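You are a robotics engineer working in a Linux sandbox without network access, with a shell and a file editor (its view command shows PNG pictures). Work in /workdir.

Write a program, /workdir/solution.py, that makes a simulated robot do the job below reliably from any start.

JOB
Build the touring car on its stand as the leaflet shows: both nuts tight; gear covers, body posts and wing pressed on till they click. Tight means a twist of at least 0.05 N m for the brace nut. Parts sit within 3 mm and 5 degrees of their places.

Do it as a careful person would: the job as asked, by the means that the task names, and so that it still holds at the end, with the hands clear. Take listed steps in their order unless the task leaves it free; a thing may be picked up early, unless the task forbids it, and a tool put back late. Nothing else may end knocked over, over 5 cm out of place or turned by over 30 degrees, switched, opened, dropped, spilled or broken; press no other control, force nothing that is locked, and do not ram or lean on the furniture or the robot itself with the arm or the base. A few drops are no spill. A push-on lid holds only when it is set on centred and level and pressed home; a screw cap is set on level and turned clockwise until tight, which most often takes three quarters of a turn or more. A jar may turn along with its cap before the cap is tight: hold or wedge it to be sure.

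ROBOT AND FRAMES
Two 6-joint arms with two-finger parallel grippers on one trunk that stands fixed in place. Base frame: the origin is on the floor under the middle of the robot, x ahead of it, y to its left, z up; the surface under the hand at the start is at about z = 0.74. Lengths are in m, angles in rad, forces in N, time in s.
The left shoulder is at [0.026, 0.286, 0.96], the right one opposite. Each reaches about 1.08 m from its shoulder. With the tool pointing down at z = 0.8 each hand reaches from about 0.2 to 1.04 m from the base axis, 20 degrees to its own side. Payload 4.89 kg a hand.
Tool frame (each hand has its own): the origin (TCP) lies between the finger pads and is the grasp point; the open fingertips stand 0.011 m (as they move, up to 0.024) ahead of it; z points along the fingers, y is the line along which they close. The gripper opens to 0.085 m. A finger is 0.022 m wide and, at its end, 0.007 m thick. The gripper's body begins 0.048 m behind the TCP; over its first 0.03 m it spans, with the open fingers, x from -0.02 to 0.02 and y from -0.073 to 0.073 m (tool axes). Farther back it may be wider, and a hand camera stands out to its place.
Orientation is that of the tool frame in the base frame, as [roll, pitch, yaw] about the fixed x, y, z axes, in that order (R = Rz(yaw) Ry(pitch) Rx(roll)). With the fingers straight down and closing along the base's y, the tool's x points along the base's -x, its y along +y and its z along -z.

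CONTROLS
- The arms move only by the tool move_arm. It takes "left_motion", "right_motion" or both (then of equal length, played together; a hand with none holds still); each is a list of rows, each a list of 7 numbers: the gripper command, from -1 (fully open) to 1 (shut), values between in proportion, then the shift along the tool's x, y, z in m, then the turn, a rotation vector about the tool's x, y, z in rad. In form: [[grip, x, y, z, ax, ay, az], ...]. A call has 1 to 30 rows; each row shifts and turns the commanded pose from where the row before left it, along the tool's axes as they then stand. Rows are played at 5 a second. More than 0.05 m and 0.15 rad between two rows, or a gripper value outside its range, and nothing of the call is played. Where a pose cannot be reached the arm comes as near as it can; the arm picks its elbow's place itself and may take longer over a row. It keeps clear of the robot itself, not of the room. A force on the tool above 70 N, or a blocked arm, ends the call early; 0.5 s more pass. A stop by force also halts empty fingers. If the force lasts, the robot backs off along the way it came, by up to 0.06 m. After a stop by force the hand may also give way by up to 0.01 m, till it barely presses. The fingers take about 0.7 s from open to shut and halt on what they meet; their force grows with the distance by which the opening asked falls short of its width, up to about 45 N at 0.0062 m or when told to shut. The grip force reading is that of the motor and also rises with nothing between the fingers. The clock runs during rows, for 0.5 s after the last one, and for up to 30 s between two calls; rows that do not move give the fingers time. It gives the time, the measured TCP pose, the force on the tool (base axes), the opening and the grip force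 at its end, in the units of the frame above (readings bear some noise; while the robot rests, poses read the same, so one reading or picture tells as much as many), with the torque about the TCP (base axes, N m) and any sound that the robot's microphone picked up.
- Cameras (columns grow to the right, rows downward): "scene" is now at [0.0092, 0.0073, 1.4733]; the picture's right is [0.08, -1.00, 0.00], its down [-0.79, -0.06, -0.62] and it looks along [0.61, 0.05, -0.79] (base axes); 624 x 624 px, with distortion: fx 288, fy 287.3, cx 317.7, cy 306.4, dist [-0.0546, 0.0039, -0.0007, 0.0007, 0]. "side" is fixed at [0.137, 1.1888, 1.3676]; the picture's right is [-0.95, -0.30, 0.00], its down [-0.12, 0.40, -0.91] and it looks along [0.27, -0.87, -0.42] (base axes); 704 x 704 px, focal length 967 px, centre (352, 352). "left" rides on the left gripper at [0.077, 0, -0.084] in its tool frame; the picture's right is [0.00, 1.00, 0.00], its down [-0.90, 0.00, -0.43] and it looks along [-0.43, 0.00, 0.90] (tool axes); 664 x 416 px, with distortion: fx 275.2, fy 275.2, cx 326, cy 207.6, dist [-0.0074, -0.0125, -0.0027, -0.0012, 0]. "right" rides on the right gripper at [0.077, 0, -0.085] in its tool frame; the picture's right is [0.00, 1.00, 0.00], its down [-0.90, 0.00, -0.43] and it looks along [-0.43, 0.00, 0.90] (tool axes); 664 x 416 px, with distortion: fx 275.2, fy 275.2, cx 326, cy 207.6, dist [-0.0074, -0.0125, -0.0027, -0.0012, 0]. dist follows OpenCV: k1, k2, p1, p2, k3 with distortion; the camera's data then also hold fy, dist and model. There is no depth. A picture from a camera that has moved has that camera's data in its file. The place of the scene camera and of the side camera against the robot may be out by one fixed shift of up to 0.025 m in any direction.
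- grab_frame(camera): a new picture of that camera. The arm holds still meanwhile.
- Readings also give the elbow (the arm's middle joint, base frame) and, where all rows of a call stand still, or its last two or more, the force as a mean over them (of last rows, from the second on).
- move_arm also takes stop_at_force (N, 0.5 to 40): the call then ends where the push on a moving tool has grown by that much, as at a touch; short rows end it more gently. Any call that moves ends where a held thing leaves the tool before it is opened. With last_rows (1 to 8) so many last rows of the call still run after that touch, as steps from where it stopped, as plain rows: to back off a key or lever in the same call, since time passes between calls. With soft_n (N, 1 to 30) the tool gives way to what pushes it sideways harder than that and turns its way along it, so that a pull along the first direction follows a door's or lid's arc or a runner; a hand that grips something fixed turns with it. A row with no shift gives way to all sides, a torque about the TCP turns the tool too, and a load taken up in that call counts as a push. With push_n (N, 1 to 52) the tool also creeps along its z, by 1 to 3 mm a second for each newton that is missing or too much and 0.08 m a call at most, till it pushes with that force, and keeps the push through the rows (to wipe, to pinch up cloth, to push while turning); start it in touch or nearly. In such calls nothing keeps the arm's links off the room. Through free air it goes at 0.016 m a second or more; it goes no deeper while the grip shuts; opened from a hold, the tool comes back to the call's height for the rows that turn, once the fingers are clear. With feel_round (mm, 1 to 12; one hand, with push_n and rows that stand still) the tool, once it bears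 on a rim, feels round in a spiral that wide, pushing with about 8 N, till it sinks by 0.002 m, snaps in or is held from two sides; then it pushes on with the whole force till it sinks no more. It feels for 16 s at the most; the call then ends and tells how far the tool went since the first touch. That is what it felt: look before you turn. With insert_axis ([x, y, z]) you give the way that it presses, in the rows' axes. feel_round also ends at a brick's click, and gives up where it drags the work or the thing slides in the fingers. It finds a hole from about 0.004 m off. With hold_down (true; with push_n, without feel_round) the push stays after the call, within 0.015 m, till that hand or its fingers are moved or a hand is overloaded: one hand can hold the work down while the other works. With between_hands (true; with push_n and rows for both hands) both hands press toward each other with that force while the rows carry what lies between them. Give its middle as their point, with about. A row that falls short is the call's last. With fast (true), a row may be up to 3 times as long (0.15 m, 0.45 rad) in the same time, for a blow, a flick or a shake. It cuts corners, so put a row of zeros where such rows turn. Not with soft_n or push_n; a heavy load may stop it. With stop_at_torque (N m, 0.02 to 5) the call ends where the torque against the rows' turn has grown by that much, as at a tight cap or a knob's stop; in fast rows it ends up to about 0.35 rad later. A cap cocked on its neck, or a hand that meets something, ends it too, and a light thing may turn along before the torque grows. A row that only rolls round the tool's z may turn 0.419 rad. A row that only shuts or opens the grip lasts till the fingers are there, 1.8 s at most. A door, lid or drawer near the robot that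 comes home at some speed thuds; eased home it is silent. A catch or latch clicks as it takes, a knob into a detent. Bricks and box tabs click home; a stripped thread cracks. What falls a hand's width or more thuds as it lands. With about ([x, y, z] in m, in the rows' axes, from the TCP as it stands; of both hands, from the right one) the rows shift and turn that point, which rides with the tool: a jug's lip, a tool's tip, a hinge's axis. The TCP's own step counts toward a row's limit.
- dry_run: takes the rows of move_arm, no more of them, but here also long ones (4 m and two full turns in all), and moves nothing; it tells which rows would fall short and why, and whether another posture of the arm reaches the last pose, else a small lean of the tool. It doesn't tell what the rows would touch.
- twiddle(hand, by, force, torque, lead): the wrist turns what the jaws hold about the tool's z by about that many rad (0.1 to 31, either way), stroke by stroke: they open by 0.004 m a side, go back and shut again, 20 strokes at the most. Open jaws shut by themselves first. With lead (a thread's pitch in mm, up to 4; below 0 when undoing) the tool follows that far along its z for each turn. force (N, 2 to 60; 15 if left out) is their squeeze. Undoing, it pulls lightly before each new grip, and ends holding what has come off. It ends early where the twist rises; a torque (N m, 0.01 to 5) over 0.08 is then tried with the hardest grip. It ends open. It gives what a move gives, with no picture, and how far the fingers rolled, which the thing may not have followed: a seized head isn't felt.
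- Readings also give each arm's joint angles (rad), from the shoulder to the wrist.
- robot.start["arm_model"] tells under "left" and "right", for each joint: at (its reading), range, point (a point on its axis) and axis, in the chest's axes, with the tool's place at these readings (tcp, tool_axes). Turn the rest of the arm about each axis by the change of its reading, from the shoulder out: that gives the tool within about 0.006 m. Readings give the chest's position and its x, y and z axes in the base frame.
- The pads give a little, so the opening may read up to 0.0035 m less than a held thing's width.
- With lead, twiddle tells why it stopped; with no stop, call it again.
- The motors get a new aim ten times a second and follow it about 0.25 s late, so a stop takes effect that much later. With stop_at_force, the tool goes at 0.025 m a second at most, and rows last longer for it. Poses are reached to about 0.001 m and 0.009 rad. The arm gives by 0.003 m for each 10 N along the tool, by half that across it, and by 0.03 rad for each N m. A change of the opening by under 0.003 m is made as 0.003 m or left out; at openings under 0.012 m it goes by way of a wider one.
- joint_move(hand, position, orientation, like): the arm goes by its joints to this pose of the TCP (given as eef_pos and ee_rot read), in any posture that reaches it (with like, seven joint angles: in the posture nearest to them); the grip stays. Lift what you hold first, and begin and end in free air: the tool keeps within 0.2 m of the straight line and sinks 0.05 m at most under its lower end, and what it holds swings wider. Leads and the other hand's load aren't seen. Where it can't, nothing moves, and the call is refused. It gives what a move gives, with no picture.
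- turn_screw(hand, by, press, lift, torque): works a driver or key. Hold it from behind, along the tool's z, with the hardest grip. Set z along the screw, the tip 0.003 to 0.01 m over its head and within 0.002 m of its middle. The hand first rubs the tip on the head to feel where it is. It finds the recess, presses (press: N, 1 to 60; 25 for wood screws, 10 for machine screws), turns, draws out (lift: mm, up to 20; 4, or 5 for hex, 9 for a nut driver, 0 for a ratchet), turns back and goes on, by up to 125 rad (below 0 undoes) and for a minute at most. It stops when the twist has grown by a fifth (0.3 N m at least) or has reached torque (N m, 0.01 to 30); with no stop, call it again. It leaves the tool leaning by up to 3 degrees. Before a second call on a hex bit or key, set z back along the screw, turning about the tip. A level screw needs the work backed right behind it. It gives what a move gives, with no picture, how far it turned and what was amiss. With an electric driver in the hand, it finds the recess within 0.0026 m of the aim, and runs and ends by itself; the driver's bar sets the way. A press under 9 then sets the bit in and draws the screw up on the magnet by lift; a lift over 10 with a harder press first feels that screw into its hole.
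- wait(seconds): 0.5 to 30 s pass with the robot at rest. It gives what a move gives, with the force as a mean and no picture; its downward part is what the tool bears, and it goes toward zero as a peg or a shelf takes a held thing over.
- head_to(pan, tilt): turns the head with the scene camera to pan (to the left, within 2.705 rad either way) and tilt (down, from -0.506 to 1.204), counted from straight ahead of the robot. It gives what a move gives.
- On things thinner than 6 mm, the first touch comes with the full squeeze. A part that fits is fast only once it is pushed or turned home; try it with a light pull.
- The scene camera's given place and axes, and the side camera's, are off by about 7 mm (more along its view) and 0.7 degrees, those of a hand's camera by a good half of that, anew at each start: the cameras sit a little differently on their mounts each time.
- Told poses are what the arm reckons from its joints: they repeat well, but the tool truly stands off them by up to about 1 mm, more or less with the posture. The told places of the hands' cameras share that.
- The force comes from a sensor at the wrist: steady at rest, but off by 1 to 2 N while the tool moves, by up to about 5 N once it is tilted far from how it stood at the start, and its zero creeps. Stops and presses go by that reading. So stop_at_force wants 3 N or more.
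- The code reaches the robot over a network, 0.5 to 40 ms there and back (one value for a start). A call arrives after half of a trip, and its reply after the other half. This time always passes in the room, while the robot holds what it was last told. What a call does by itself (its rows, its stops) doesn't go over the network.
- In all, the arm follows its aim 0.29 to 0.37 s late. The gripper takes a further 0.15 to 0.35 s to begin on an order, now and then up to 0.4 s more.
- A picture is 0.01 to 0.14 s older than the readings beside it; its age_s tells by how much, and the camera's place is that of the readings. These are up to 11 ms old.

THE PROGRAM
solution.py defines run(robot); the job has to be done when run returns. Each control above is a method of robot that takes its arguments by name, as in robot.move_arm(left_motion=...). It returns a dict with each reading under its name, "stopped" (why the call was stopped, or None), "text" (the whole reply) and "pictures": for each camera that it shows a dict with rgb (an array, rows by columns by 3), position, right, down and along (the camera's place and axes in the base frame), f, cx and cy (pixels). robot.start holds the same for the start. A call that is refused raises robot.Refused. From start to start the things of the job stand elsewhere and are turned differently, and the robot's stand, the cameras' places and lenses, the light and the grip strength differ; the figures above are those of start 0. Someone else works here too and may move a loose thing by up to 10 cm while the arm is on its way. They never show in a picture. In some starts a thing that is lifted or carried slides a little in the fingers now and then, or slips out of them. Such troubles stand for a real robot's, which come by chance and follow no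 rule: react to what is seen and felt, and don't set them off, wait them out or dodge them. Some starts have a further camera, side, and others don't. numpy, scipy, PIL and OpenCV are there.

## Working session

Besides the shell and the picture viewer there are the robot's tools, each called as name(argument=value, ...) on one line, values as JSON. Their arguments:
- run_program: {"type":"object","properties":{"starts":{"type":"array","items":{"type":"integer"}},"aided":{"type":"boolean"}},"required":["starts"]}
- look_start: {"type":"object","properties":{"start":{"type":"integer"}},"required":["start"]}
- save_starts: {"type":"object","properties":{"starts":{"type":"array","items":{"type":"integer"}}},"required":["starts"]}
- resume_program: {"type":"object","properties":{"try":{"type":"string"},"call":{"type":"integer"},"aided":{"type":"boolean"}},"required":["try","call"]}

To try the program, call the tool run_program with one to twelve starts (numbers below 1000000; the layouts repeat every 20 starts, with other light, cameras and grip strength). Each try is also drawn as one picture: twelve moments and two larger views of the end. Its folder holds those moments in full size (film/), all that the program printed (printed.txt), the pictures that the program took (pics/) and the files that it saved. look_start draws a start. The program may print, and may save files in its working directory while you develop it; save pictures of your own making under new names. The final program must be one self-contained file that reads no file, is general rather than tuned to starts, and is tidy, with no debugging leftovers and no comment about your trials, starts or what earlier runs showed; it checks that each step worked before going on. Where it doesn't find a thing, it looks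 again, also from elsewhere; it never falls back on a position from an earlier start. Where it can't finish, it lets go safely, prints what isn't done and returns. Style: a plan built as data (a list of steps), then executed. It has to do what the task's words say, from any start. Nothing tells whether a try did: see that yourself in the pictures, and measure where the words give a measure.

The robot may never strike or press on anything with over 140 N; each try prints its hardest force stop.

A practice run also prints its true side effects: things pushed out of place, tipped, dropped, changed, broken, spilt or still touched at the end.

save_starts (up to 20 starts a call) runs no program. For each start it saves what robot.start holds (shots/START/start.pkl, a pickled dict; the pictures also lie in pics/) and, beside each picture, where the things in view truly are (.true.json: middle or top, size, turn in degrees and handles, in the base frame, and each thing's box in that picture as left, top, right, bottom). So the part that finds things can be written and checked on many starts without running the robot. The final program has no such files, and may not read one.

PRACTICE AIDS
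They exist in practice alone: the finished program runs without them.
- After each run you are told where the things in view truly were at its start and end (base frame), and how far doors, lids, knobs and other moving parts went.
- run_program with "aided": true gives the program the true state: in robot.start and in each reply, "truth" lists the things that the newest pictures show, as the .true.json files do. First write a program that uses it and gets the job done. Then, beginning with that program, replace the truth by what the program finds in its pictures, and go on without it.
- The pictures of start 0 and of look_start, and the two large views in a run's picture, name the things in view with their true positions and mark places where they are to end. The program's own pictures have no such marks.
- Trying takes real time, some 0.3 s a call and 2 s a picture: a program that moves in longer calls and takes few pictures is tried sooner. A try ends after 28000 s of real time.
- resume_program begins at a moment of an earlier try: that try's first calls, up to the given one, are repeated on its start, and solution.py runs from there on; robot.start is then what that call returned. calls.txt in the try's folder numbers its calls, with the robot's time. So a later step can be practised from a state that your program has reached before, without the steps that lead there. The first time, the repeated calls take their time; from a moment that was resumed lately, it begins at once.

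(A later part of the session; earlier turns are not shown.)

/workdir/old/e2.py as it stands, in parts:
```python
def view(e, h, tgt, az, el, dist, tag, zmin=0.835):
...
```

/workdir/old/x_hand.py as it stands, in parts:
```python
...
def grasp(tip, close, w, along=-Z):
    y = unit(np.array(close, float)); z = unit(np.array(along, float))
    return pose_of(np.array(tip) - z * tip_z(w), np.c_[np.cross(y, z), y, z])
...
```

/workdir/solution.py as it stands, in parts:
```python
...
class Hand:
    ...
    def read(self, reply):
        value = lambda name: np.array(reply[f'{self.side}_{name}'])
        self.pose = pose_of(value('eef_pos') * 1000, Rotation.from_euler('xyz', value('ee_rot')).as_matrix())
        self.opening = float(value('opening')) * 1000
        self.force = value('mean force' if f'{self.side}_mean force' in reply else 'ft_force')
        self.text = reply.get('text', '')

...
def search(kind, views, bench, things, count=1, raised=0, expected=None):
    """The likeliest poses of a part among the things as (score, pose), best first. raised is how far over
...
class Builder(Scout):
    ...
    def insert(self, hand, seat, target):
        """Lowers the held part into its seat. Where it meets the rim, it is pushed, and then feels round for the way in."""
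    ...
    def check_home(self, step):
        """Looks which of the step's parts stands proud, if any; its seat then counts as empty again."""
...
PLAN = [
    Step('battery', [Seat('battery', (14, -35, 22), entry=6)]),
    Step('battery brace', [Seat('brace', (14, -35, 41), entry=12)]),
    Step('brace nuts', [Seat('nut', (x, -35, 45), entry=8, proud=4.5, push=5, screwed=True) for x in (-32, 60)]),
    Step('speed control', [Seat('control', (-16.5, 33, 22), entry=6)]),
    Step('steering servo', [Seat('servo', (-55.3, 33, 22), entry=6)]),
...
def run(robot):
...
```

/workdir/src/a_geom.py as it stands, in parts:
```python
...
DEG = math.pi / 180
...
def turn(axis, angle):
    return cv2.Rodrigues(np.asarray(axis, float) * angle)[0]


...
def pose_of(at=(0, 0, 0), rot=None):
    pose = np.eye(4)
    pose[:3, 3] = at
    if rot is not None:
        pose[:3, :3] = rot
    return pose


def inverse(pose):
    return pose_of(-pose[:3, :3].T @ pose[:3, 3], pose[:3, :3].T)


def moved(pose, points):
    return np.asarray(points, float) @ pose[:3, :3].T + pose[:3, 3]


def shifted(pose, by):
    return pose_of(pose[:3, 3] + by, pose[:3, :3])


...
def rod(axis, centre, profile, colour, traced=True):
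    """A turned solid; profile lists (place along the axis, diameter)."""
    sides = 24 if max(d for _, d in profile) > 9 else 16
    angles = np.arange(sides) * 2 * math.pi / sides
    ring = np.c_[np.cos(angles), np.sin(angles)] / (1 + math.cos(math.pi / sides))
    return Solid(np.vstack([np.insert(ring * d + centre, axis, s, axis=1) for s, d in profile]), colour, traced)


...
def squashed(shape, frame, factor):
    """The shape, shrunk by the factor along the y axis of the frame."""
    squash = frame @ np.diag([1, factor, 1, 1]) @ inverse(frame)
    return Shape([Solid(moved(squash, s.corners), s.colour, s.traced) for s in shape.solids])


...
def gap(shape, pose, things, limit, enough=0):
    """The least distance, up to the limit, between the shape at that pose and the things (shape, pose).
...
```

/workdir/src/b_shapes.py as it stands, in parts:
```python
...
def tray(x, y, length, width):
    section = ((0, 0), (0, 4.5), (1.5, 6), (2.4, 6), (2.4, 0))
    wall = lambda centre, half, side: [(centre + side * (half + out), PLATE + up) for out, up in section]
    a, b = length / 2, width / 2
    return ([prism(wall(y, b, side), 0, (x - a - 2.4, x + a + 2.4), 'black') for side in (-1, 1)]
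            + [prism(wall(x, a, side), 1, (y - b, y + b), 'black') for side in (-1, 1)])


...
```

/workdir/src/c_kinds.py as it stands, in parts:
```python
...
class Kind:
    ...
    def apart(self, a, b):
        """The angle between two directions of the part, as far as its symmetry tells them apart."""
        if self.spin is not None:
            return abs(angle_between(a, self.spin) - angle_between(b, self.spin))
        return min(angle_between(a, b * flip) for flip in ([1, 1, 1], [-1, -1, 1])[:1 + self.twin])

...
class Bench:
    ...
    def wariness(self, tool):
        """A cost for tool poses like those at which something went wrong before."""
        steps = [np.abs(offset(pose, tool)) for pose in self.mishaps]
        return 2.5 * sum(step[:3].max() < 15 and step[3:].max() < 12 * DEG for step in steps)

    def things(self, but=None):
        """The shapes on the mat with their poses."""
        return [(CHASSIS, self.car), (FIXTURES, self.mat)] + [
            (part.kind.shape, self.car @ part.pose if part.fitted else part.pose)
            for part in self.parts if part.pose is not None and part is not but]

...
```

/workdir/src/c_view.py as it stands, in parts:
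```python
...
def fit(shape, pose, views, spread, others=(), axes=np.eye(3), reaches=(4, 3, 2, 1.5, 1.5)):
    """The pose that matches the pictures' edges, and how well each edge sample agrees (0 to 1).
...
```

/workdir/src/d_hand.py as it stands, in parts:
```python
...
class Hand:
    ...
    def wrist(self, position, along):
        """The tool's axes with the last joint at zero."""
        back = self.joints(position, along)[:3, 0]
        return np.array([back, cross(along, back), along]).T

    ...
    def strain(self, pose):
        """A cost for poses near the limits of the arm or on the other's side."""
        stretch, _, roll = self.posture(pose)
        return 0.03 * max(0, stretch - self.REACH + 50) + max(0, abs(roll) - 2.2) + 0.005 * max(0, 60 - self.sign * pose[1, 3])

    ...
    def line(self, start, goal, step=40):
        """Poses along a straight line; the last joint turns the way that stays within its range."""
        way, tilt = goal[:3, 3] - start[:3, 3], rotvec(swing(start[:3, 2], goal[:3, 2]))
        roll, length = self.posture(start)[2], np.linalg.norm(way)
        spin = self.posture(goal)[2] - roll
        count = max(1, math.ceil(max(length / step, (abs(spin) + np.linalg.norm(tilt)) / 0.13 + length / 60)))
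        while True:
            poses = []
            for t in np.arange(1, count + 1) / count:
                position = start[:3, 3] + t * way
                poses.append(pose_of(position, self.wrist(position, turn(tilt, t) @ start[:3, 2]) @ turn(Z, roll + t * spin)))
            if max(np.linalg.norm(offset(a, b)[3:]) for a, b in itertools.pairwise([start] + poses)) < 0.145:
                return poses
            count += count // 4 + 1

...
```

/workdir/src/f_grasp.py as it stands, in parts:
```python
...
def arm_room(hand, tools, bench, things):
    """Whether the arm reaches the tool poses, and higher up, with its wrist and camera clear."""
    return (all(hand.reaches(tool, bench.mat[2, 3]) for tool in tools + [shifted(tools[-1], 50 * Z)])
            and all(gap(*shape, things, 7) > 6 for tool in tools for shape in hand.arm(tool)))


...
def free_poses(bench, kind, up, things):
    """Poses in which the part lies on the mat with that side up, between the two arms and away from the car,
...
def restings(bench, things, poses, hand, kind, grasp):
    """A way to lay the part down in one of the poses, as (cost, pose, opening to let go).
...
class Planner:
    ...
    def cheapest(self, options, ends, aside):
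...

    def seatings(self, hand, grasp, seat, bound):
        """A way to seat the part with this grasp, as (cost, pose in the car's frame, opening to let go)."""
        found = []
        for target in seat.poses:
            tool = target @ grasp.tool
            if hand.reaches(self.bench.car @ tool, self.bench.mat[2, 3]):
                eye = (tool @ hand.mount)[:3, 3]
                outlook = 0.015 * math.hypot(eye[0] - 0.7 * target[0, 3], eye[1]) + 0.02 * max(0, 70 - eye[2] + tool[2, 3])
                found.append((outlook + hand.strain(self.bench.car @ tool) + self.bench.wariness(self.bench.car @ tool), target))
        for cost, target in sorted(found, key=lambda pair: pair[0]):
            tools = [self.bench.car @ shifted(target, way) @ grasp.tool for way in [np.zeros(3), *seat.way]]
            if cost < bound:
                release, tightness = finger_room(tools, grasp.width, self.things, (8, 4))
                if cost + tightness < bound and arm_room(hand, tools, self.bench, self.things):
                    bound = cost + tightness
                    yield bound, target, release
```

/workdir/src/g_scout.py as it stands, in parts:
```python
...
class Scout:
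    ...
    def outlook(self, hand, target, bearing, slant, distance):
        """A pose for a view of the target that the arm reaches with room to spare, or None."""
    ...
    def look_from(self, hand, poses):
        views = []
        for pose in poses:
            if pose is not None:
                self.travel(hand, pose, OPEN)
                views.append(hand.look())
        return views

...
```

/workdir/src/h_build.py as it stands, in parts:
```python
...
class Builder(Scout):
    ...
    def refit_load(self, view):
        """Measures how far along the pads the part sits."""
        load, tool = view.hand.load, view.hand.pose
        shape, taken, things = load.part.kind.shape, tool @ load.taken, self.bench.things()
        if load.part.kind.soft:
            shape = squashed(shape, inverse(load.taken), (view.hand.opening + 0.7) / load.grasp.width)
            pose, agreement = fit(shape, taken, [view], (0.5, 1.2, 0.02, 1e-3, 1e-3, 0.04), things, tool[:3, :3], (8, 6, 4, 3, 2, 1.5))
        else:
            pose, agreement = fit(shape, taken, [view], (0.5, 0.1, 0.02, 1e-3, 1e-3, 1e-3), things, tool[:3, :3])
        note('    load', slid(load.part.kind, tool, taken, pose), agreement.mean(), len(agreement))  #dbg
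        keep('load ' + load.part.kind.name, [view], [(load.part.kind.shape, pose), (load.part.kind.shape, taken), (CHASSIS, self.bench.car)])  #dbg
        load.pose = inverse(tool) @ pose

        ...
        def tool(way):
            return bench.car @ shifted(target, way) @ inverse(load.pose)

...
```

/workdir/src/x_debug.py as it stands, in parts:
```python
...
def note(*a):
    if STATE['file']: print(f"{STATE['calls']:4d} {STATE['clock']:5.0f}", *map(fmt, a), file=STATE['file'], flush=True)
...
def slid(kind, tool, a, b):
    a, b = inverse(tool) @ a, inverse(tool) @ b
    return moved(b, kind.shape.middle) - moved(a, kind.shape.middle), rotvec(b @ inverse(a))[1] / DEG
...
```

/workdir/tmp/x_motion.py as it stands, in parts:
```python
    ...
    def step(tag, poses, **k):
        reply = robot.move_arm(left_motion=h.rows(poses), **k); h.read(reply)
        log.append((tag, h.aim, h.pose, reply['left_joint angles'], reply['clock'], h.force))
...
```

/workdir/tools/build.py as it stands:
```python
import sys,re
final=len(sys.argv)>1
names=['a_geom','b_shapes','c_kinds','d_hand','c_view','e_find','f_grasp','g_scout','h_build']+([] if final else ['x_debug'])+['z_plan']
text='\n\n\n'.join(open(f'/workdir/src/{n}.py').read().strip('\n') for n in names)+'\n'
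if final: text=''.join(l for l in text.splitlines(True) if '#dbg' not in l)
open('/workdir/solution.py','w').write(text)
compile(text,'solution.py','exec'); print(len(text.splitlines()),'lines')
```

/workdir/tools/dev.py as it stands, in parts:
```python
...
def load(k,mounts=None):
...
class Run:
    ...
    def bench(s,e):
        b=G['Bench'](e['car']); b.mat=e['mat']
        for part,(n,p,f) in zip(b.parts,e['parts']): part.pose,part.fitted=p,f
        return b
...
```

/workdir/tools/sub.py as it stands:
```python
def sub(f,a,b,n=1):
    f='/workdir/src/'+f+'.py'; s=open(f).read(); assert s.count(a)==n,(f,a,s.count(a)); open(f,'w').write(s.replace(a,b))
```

View /workdir/tmp/a.png

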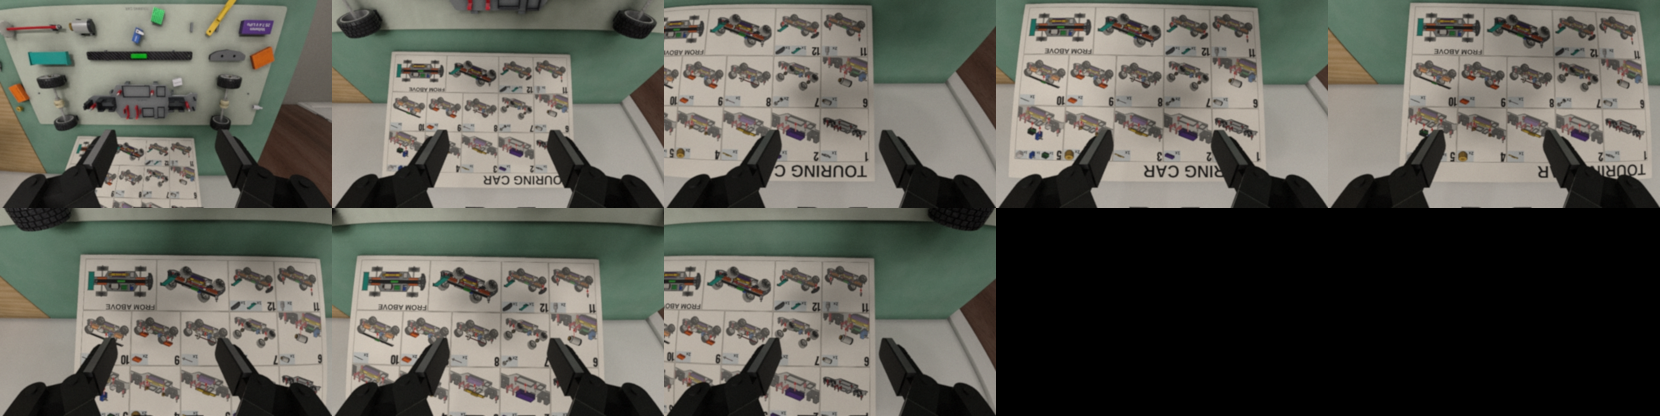

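```bash
cd /workdir && cp -r src tmp/src_023 && python - <<'E'
import sys; sys.path.insert(0,'tools')
from sub import sub
sub('a_geom','import collections\n','''"""Builds the touring car on its stand, in the leaflet's order.

The chassis and the parts are found by fitting models of them to the pictures of the hand cameras. Each part is
measured from near by, turned upright if need be, seated by feel and then checked by sight. The steps are in PLAN.
"""
import collections
''')
sub('f_grasp',"# varies how parts are laid down, so that a second try differs from the first","# varies how a part is laid down from one attempt to the next")
sub('z_plan',"""    except (Trouble, robot.Refused) as trouble:
        print(f'Stopped""","""    except Exception as trouble:
        print(f'Stopped""")
sub('z_plan',"""    except (Trouble, robot.Refused) as trouble:
        print(f'The hands""","""    except Exception as trouble:
        print(f'The hands""")
sub('z_plan',"""def run(robot):
""",'''def run(robot):
    """Executes the plan; whatever stops it, the hands let go and are taken clear."""
''')
sub('h_build',"""        if self.clicks < len(step.seats):
            self.check_home(step)""","""        if self.clicks < len(step.seats):
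            print(f'A click was not heard at the {step.title}: checking by sight.')
            self.check_home(step)""")
E
python tools/build.py final && cat > tmp/unused.py <<'E'
import ast,re,collections
t=open('solution.py').read(); tree=ast.parse(t)
names=collections.Counter(re.findall(r'[A-Za-z_]\w*',t))
print('once:',[n for n in {x.name for x in ast.walk(tree) if isinstance(x,(ast.FunctionDef,ast.ClassDef))}|{x.id for x in ast.walk(tree) if isinstance(x,ast.Name) and isinstance(x.ctx,ast.Store)}|{x.attr for x in ast.walk(tree) if isinstance(x,ast.Attribute) and isinstance(x.ctx,ast.Store)} if names[n]==1])
loads={x.attr for x in ast.walk(tree) if isinstance(x,ast.Attribute) and isinstance(x.ctx,ast.Load)}
print('attr never read:',{x.attr for x in ast.walk(tree) if isinstance(x,ast.Attribute) and isinstance(x.ctx,ast.Store)}-loads)
for f in ast.walk(tree):
    if isinstance(f,ast.FunctionDef):
        st={x.id for x in ast.walk(f) if isinstance(x,ast.Name) and isinstance(x.ctx,ast.Store)}|{a.arg for a in f.args.args}
        ld={x.id for x in ast.walk(f) if isinstance(x,ast.Name) and isinstance(x.ctx,ast.Load)}
        u=st-ld-{'_','self'}
        if u: print(f.name,u)
import builtins
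defined={x.id for x in ast.walk(tree) if isinstance(x,ast.Name) and isinstance(x.ctx,ast.Store)}|{x.name for x in ast.walk(tree) if isinstance(x,(ast.FunctionDef,ast.ClassDef,ast.ExceptHandler))}|{x.arg for x in ast.walk(tree) if isinstance(x,ast.arg)}|{(a.asname or a.name) for x in ast.walk(tree) if isinstance(x,(ast.Import,ast.ImportFrom)) for a in x.names}|set(dir(builtins))
print('undefined:',{x.id for x in ast.walk(tree) if isinstance(x,ast.Name)}-defined)
print('longest',max(map(len,t.splitlines())), sum(len(l)>125 for l in t.splitlines()))
print([l for l in t.splitlines() if re.search(r'\b(open|note|keep|truth|pickle|dbg)\(',l)])
E
python tmp/unused.py; tail -42 solution.py
```

```text
2052 lines
once: ['__call__', 'run']
attr never read: set()
refit_load {'agreement'}
undefined: set()
longest 139 23
[]
            self.park(hand)


# ---------------------------------------------------------------------------
# The leaflet
# ---------------------------------------------------------------------------

PLAN = [
    Step('battery', [Seat('battery', (14, -35, 22), entry=6)]),
    Step('battery brace', [Seat('brace', (14, -35, 41), entry=12)]),
    Step('brace nuts', [Seat('nut', (x, -35, 45), entry=8, proud=4.5, push=5, screwed=True) for x in (-32, 60)]),
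    Step('speed control', [Seat('control', (-16.5, 33, 22), entry=6)]),
    Step('steering servo', [Seat('servo', (-55.3, 33, 22), entry=6)]),
    Step('receiver', [Seat('receiver', (-56, -35, 22), entry=6)]),
    Step('motor', [Seat('motor', (30, 27.1, 41.6), entry=14)]),
    Step('axles', [Seat('axle', (x, 0, 41.6), entry=18) for x in (-100, 100)]),
    Step('drive shaft', [Seat('shaft', (0, 0, 42.1), entry=14.5)]),
    Step('gear covers', [Seat('cover', (x, 0, 46.75), entry=4.75, proud=1.1) for x in (-100, 100)],
         spots=((-100, 59.25, 0), (100, 59.25, 0))),
    Step('top deck', [Seat('deck', (0, 0, 62.7), entry=11.8, push=4)]),
    Step('body posts', [Seat('post', (x, 0, 65.7), entry=8.8, proud=1.4, push=5) for x in (-131, 131)],
         spots=((-131, 97.7, 0), (131, 97.7, 0))),
    Step('wing', [Seat('wing', (152.2, 0, 51), entry=11, proud=2, push=5)], spots=((-95, 65.7, 0), (155, 80.7, 8))),
    Step('bumper', [Seat('bumper', (-151.5, 0, 22), entry=17.6, push=5, slack=10.5, dodge=(-6, 0))]),
]


def run(robot):
    """Executes the plan; whatever stops it, the hands let go and are taken clear."""
    builder, to_do = Builder(robot), list(PLAN)
    try:
        builder.take_stock()
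        while to_do:
            builder.carry_out(to_do[0])
            to_do.pop(0)
        print('The car is built.')
    except Exception as trouble:
        print(f'Stopped: {trouble}. Not done: {", ".join(step.title for step in to_do)}.')
    try:
        builder.leave()
    except Exception as trouble:
        print(f'The hands could not be taken clear: {trouble}.')
```

```bash
cd /workdir && grep -n '.\{125,\}' src/[a-hz]*.py | grep -v '#dbg' | cut -c1-190
```

```text
src/b_shapes.py:47:    trays = tray(14, -35, 73.2, 31.2) + tray(-56, -35, 21.2, 27.2) + tray(-55.3, 33, 16.4, 33.2) + tray(-16.5, 33, 31.2, 27.2)
src/b_shapes.py:60:    cradle = [lump(x, y, 5, width, top) for x in (114, 142) for y, width, top in ((-213.5, 3.5, 19), (-197.5, 28.5, 3), (-181.5, 3.5, 19))]
src/b_shapes.py:136:JOINTS_SHAPE = Shape([rod(0, (0, 0), [(-50, 84), (160, 84)], 'black'), rod(1, (100, 0), [(-45, 84), (190, 84)], 'black')], spacing=8)
src/c_view.py:184:    return np.array(list(itertools.product(*[np.linspace(-half, half, 2 * round(half / step) + 1) for half, step in spans])))
src/d_hand.py:80:        return 200 < stretch < self.REACH and height > floor + 122 and abs(roll) < self.ROLL and self.sign * pose[1, 3] > -330
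src/d_hand.py:85:        return 0.03 * max(0, stretch - self.REACH + 50) + max(0, abs(roll) - 2.2) + 0.005 * max(0, 60 - self.sign * pose[1, 3])
src/d_hand.py:103:                poses.append(pose_of(position, self.wrist(position, turn(tilt, t) @ start[:3, 2]) @ turn(Z, roll + t * spin)))
src/e_find.py:178:    lifted, first = max(((likeness.slide(pose, eye, rises), pose) for _, pose in ranked[:6]), key=lambda pair: likeness(pair[0]))
src/e_find.py:196:        centred = [shifted(pose, (moved(flat[0], kind.key_point) - moved(pose, kind.key_point)) * [1, 1, 0]) for pose in guesses]
src/e_find.py:204:        score += 0.025 + 0.02 * any(kind.apart(up, rest) < 0.3 * DEG for rest in kind.ups) + (0.05 if kind.plain else 0.012) * (up[2] - 1)
src/e_find.py:214:        options = [pose_of(p[:3, 3], swing(other[:3, :3] @ kind.spin, p[:3, :3] @ kind.spin) @ other[:3, :3]) for p in options]
src/e_find.py:279:        apart = [offset(local, inverse(view.tool @ mount) @ pose) / np.repeat((0.4, 0.002), 3) for view, local in zip(views, seen)]
src/f_grasp.py:56:    grid = [[np.mean(span)] if k == axis else np.linspace(*span, round(np.ptp(span) / 1.5) + 1) for k, span in enumerate(spans)]
src/f_grasp.py:62:        for depth in (2.5, 3.5, 5, 6, 7, 9, 12, 16) if under.any() and np.ptp(us[under]) > min(5.5, np.ptp(us) - 0.1) else ():
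src/f_grasp.py:143:                          if tightest([0.5 * pull, pull]) > min(now, 0.6) - 0.5), key=lambda pair: pair[0], default=(0, None))
src/f_grasp.py:186:        if (not bench.wariness(tools[0]) and arm_room(hand, tools, bench, things) and gap(kind.shape, target, things[1:], 6) > 5
src/f_grasp.py:216:            rests = [(up, free_poses(bench, kind, up, things)) for up in ups if any(kind.apart(up, rest) < 15 * DEG for rest in kind.ups)]
src/f_grasp.py:220:            if move := self.cheapest(options, lambda hand, grasp, poses, _: restings(bench, things, poses, hand, kind, grasp), aside=True):
src/f_grasp.py:254:                found.append((outlook + hand.strain(self.bench.car @ tool) + self.bench.wariness(self.bench.car @ tool), target))
src/g_scout.py:120:            views += self.look_from(hand, [self.outlook(hand, target, hand.sign * bearing, slant, 265) for target in targets])
src/h_build.py:63:        car, agreement = fit(CHASSIS, bench.car, views, (3, 3, 1, 0.005, 0.005, 0.02), others, reaches=(7, 5, 3, 2, 1.5, 1.5))
src/h_build.py:74:            pose, agreement = fit(shape, taken, [view], (0.5, 1.2, 0.02, 1e-3, 1e-3, 0.04), things, tool[:3, :3], (8, 6, 4, 3, 2, 1.5))
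src/h_build.py:225:                for _, target, opening in restings(bench, things, free_poses(bench, kind, up, things), hand, kind, load.grasp):
src/h_build.py:240:        spots = {part: part.last_seen if part.pose is None else part.pose[:3, 3] for part in loose if part.kind is seat.kind}
src/h_build.py:292:                self.push_together([shifted(hand.aim, push * [0.15, 0.15, 0] - 2.5 * Z) for hand, push in zip(self.hands, pushes)])
```

```bash
cd /workdir && python - <<'E'
import sys; sys.path.insert(0,'tools')
from sub import sub
sub('b_shapes',"    trays = tray(14, -35, 73.2, 31.2) + tray(-56, -35, 21.2, 27.2) + tray(-55.3, 33, 16.4, 33.2) + tray(-16.5, 33, 31.2, 27.2)",
"    trays = (tray(14, -35, 73.2, 31.2) + tray(-56, -35, 21.2, 27.2)\n             + tray(-55.3, 33, 16.4, 33.2) + tray(-16.5, 33, 31.2, 27.2))")
sub('b_shapes',"for x in (114, 142) for y, width, top in","for x in (114, 142)\n              for y, width, top in")
sub('b_shapes',"(160, 84)], 'black'), rod(1,","(160, 84)], 'black'),\n                      rod(1,")
sub('c_view',"    return np.array(list(itertools.product(*[np.linspace(-half, half, 2 * round(half / step) + 1) for half, step in spans])))",
"    axes = [np.linspace(-half, half, 2 * round(half / step) + 1) for half, step in spans]\n    return np.array(list(itertools.product(*axes)))")
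sub('d_hand',"        return 200 < stretch < self.REACH and height > floor + 122 and abs(roll) < self.ROLL and self.sign * pose[1, 3] > -330",
"        return (200 < stretch < self.REACH and height > floor + 122 and abs(roll) < self.ROLL\n                and self.sign * pose[1, 3] > -330)")
sub('d_hand',"        return 0.03 * max(0, stretch - self.REACH + 50) + max(0, abs(roll) - 2.2) + 0.005 * max(0, 60 - self.sign * pose[1, 3])",
"        return (0.03 * max(0, stretch - self.REACH + 50) + max(0, abs(roll) - 2.2)\n                + 0.005 * max(0, 60 - self.sign * pose[1, 3]))")
sub('d_hand',"""                position = start[:3, 3] + t * way
                poses.append(pose_of(position, self.wrist(position, turn(tilt, t) @ start[:3, 2]) @ turn(Z, roll + t * spin)))""",
"""                position, along = start[:3, 3] + t * way, turn(tilt, t) @ start[:3, 2]
                poses.append(pose_of(position, self.wrist(position, along) @ turn(Z, roll + t * spin)))""")
sub('e_find',"for _, pose in ranked[:6]), key=lambda pair: likeness(pair[0]))","for _, pose in ranked[:6]),\n                        key=lambda pair: likeness(pair[0]))")
sub('e_find',"        centred = [shifted(pose, (moved(flat[0], kind.key_point) - moved(pose, kind.key_point)) * [1, 1, 0]) for pose in guesses]",
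"        key = moved(flat[0], kind.key_point)\n        centred = [shifted(pose, (key - moved(pose, kind.key_point)) * [1, 1, 0]) for pose in guesses]")
sub('e_find',"for rest in kind.ups) + (0.05 if kind.plain else 0.012) * (up[2] - 1)","for rest in kind.ups)\n        score += (0.05 if kind.plain else 0.012) * (up[2] - 1)")
sub('e_find',"@ other[:3, :3]) for p in options]","@ other[:3, :3])\n                   for p in options]")
sub('e_find',"np.repeat((0.4, 0.002), 3) for view, local in zip(views, seen)]","np.repeat((0.4, 0.002), 3)\n                 for view, local in zip(views, seen)]")
sub('f_grasp',"""    grid = [[np.mean(span)] if k == axis else np.linspace(*span, round(np.ptp(span) / 1.5) + 1) for k, span in enumerate(spans)]
    (us, middles, vs), mass = (np.array(list(itertools.product(*grid))) @ frame).T""",
"""    ticks = [[np.mean(span)] if k == axis else np.linspace(*span, round(np.ptp(span) / 1.5) + 1)
             for k, span in enumerate(spans)]
    (us, middles, vs), mass = (np.array(list(itertools.product(*ticks))) @ frame).T""")
sub('f_grasp',"        for depth in (2.5, 3.5, 5, 6, 7, 9, 12, 16) if under.any() and np.ptp(us[under]) > min(5.5, np.ptp(us) - 0.1) else ():",
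"        if not under.any() or np.ptp(us[under]) <= min(5.5, np.ptp(us) - 0.1):\n            continue\n        for depth in (2.5, 3.5, 5, 6, 7, 9, 12, 16):")
sub('f_grasp',"> min(now, 0.6) - 0.5), key=lambda pair: pair[0], default=(0, None))","> min(now, 0.6) - 0.5),\n                         key=lambda pair: pair[0], default=(0, None))")
sub('f_grasp',"arm_room(hand, tools, bench, things) and gap(kind.shape, target, things[1:], 6) > 5","arm_room(hand, tools, bench, things)\n                and gap(kind.shape, target, things[1:], 6) > 5")
sub('f_grasp',"for up in ups if any(kind.apart(up, rest) < 15 * DEG for rest in kind.ups)]","for up in ups\n                     if any(kind.apart(up, rest) < 15 * DEG for rest in kind.ups)]")
sub('f_grasp',"            if move := self.cheapest(options, lambda hand, grasp, poses, _: restings(bench, things, poses, hand, kind, grasp), aside=True):",
"            if move := self.cheapest(options, self.restings, aside=True):")
sub('f_grasp',"    def seatings(self,","    def restings(self, hand, grasp, poses, _):\n        return restings(self.bench, self.things, poses, hand, self.kind, grasp)\n\n    def seatings(self,")
sub('f_grasp',"""            if hand.reaches(self.bench.car @ tool, self.bench.mat[2, 3]):""","""            if hand.reaches(placed := self.bench.car @ tool, self.bench.mat[2, 3]):""")
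sub('f_grasp',"hand.strain(self.bench.car @ tool) + self.bench.wariness(self.bench.car @ tool)","hand.strain(placed) + self.bench.wariness(placed)")
sub('g_scout',"            views += self.look_from(hand, [self.outlook(hand, target, hand.sign * bearing, slant, 265) for target in targets])",
"            poses = [self.outlook(hand, target, hand.sign * bearing, slant, 265) for target in targets]\n            views += self.look_from(hand, poses)")
sub('h_build',"0.005, 0.02), others, reaches=(7, 5, 3, 2, 1.5, 1.5))","0.005, 0.02), others,\n                             reaches=(7, 5, 3, 2, 1.5, 1.5))")
sub('h_build',"""        if load.part.kind.soft:
            shape = squashed(shape, inverse(load.taken), (view.hand.opening + 0.7) / load.grasp.width)
            pose, agreement = fit(shape, taken, [view], (0.5, 1.2, 0.02, 1e-3, 1e-3, 0.04), things, tool[:3, :3], (8, 6, 4, 3, 2, 1.5))
        else:
            pose, agreement = fit(shape, taken, [view], (0.5, 0.1, 0.02, 1e-3, 1e-3, 1e-3), things, tool[:3, :3])
        note('    load', slid(load.part.kind, tool, taken, pose), agreement.mean(), len(agreement))  #dbg""",
"""        spread, reaches = (0.5, 0.1, 0.02, 1e-3, 1e-3, 1e-3), (4, 3, 2, 1.5, 1.5)
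        if load.part.kind.soft:
            shape = squashed(shape, inverse(load.taken), (view.hand.opening + 0.7) / load.grasp.width)
            spread, reaches = (0.5, 1.2, 0.02, 1e-3, 1e-3, 0.04), (8, 6, 4, 3, 2, 1.5)
        pose = fit(shape, taken, [view], spread, things, tool[:3, :3], reaches)[0]
        note('    load', slid(load.part.kind, tool, taken, pose))  #dbg""")
sub('h_build',"                for _, target, opening in restings(bench, things, free_poses(bench, kind, up, things), hand, kind, load.grasp):",
"                poses = free_poses(bench, kind, up, things)\n                for _, target, opening in restings(bench, things, poses, hand, kind, load.grasp):")
sub('h_build',"else part.pose[:3, 3] for part in loose if part.kind is seat.kind}","else part.pose[:3, 3]\n                 for part in loose if part.kind is seat.kind}")
sub('h_build',"- 2.5 * Z) for hand, push in zip(self.hands, pushes)])","- 2.5 * Z)\n                                    for hand, push in zip(self.hands, pushes)])")
E
python tools/build.py final && python tmp/unused.py && python tools/build.py && diff <(cat tmp/src_023/f_grasp.py) src/f_grasp.py | head -70
```

```text
2077 lines
once: ['run', '__call__']
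attr never read: set()
undefined: set()
longest 124 0
[]
2176 lines
25c25
< CHANCE = np.random.default_rng(0)  # varies how parts are laid down, so that a second try differs from the first
---
> CHANCE = np.random.default_rng(0)  # varies how a part is laid down from one attempt to the next
56,57c56,58
<     grid = [[np.mean(span)] if k == axis else np.linspace(*span, round(np.ptp(span) / 1.5) + 1) for k, span in enumerate(spans)]
<     (us, middles, vs), mass = (np.array(list(itertools.product(*grid))) @ frame).T, kind.mass_point @ frame
---
>     ticks = [[np.mean(span)] if k == axis else np.linspace(*span, round(np.ptp(span) / 1.5) + 1)
>              for k, span in enumerate(spans)]
>     (us, middles, vs), mass = (np.array(list(itertools.product(*ticks))) @ frame).T, kind.mass_point @ frame
62c63,65
<         for depth in (2.5, 3.5, 5, 6, 7, 9, 12, 16) if under.any() and np.ptp(us[under]) > min(5.5, np.ptp(us) - 0.1) else ():
---
>         if not under.any() or np.ptp(us[under]) <= min(5.5, np.ptp(us) - 0.1):
>             continue
>         for depth in (2.5, 3.5, 5, 6, 7, 9, 12, 16):
143c146,147
<                           if tightest([0.5 * pull, pull]) > min(now, 0.6) - 0.5), key=lambda pair: pair[0], default=(0, None))
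---
>                           if tightest([0.5 * pull, pull]) > min(now, 0.6) - 0.5),
>                          key=lambda pair: pair[0], default=(0, None))
186c190,191
<         if (not bench.wariness(tools[0]) and arm_room(hand, tools, bench, things) and gap(kind.shape, target, things[1:], 6) > 5
---
>         if (not bench.wariness(tools[0]) and arm_room(hand, tools, bench, things)
>                 and gap(kind.shape, target, things[1:], 6) > 5
216c221,222
<             rests = [(up, free_poses(bench, kind, up, things)) for up in ups if any(kind.apart(up, rest) < 15 * DEG for rest in kind.ups)]
---
>             rests = [(up, free_poses(bench, kind, up, things)) for up in ups
>                      if any(kind.apart(up, rest) < 15 * DEG for rest in kind.ups)]
220c226
<             if move := self.cheapest(options, lambda hand, grasp, poses, _: restings(bench, things, poses, hand, kind, grasp), aside=True):
---
>             if move := self.cheapest(options, self.restings, aside=True):
245a252,254
>     def restings(self, hand, grasp, poses, _):
>         return restings(self.bench, self.things, poses, hand, self.kind, grasp)
> 
251c260
<             if hand.reaches(self.bench.car @ tool, self.bench.mat[2, 3]):
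---
>             if hand.reaches(placed := self.bench.car @ tool, self.bench.mat[2, 3]):
254c263
<                 found.append((outlook + hand.strain(self.bench.car @ tool) + self.bench.wariness(self.bench.car @ tool), target))
---
>                 found.append((outlook + hand.strain(placed) + self.bench.wariness(placed), target))
```

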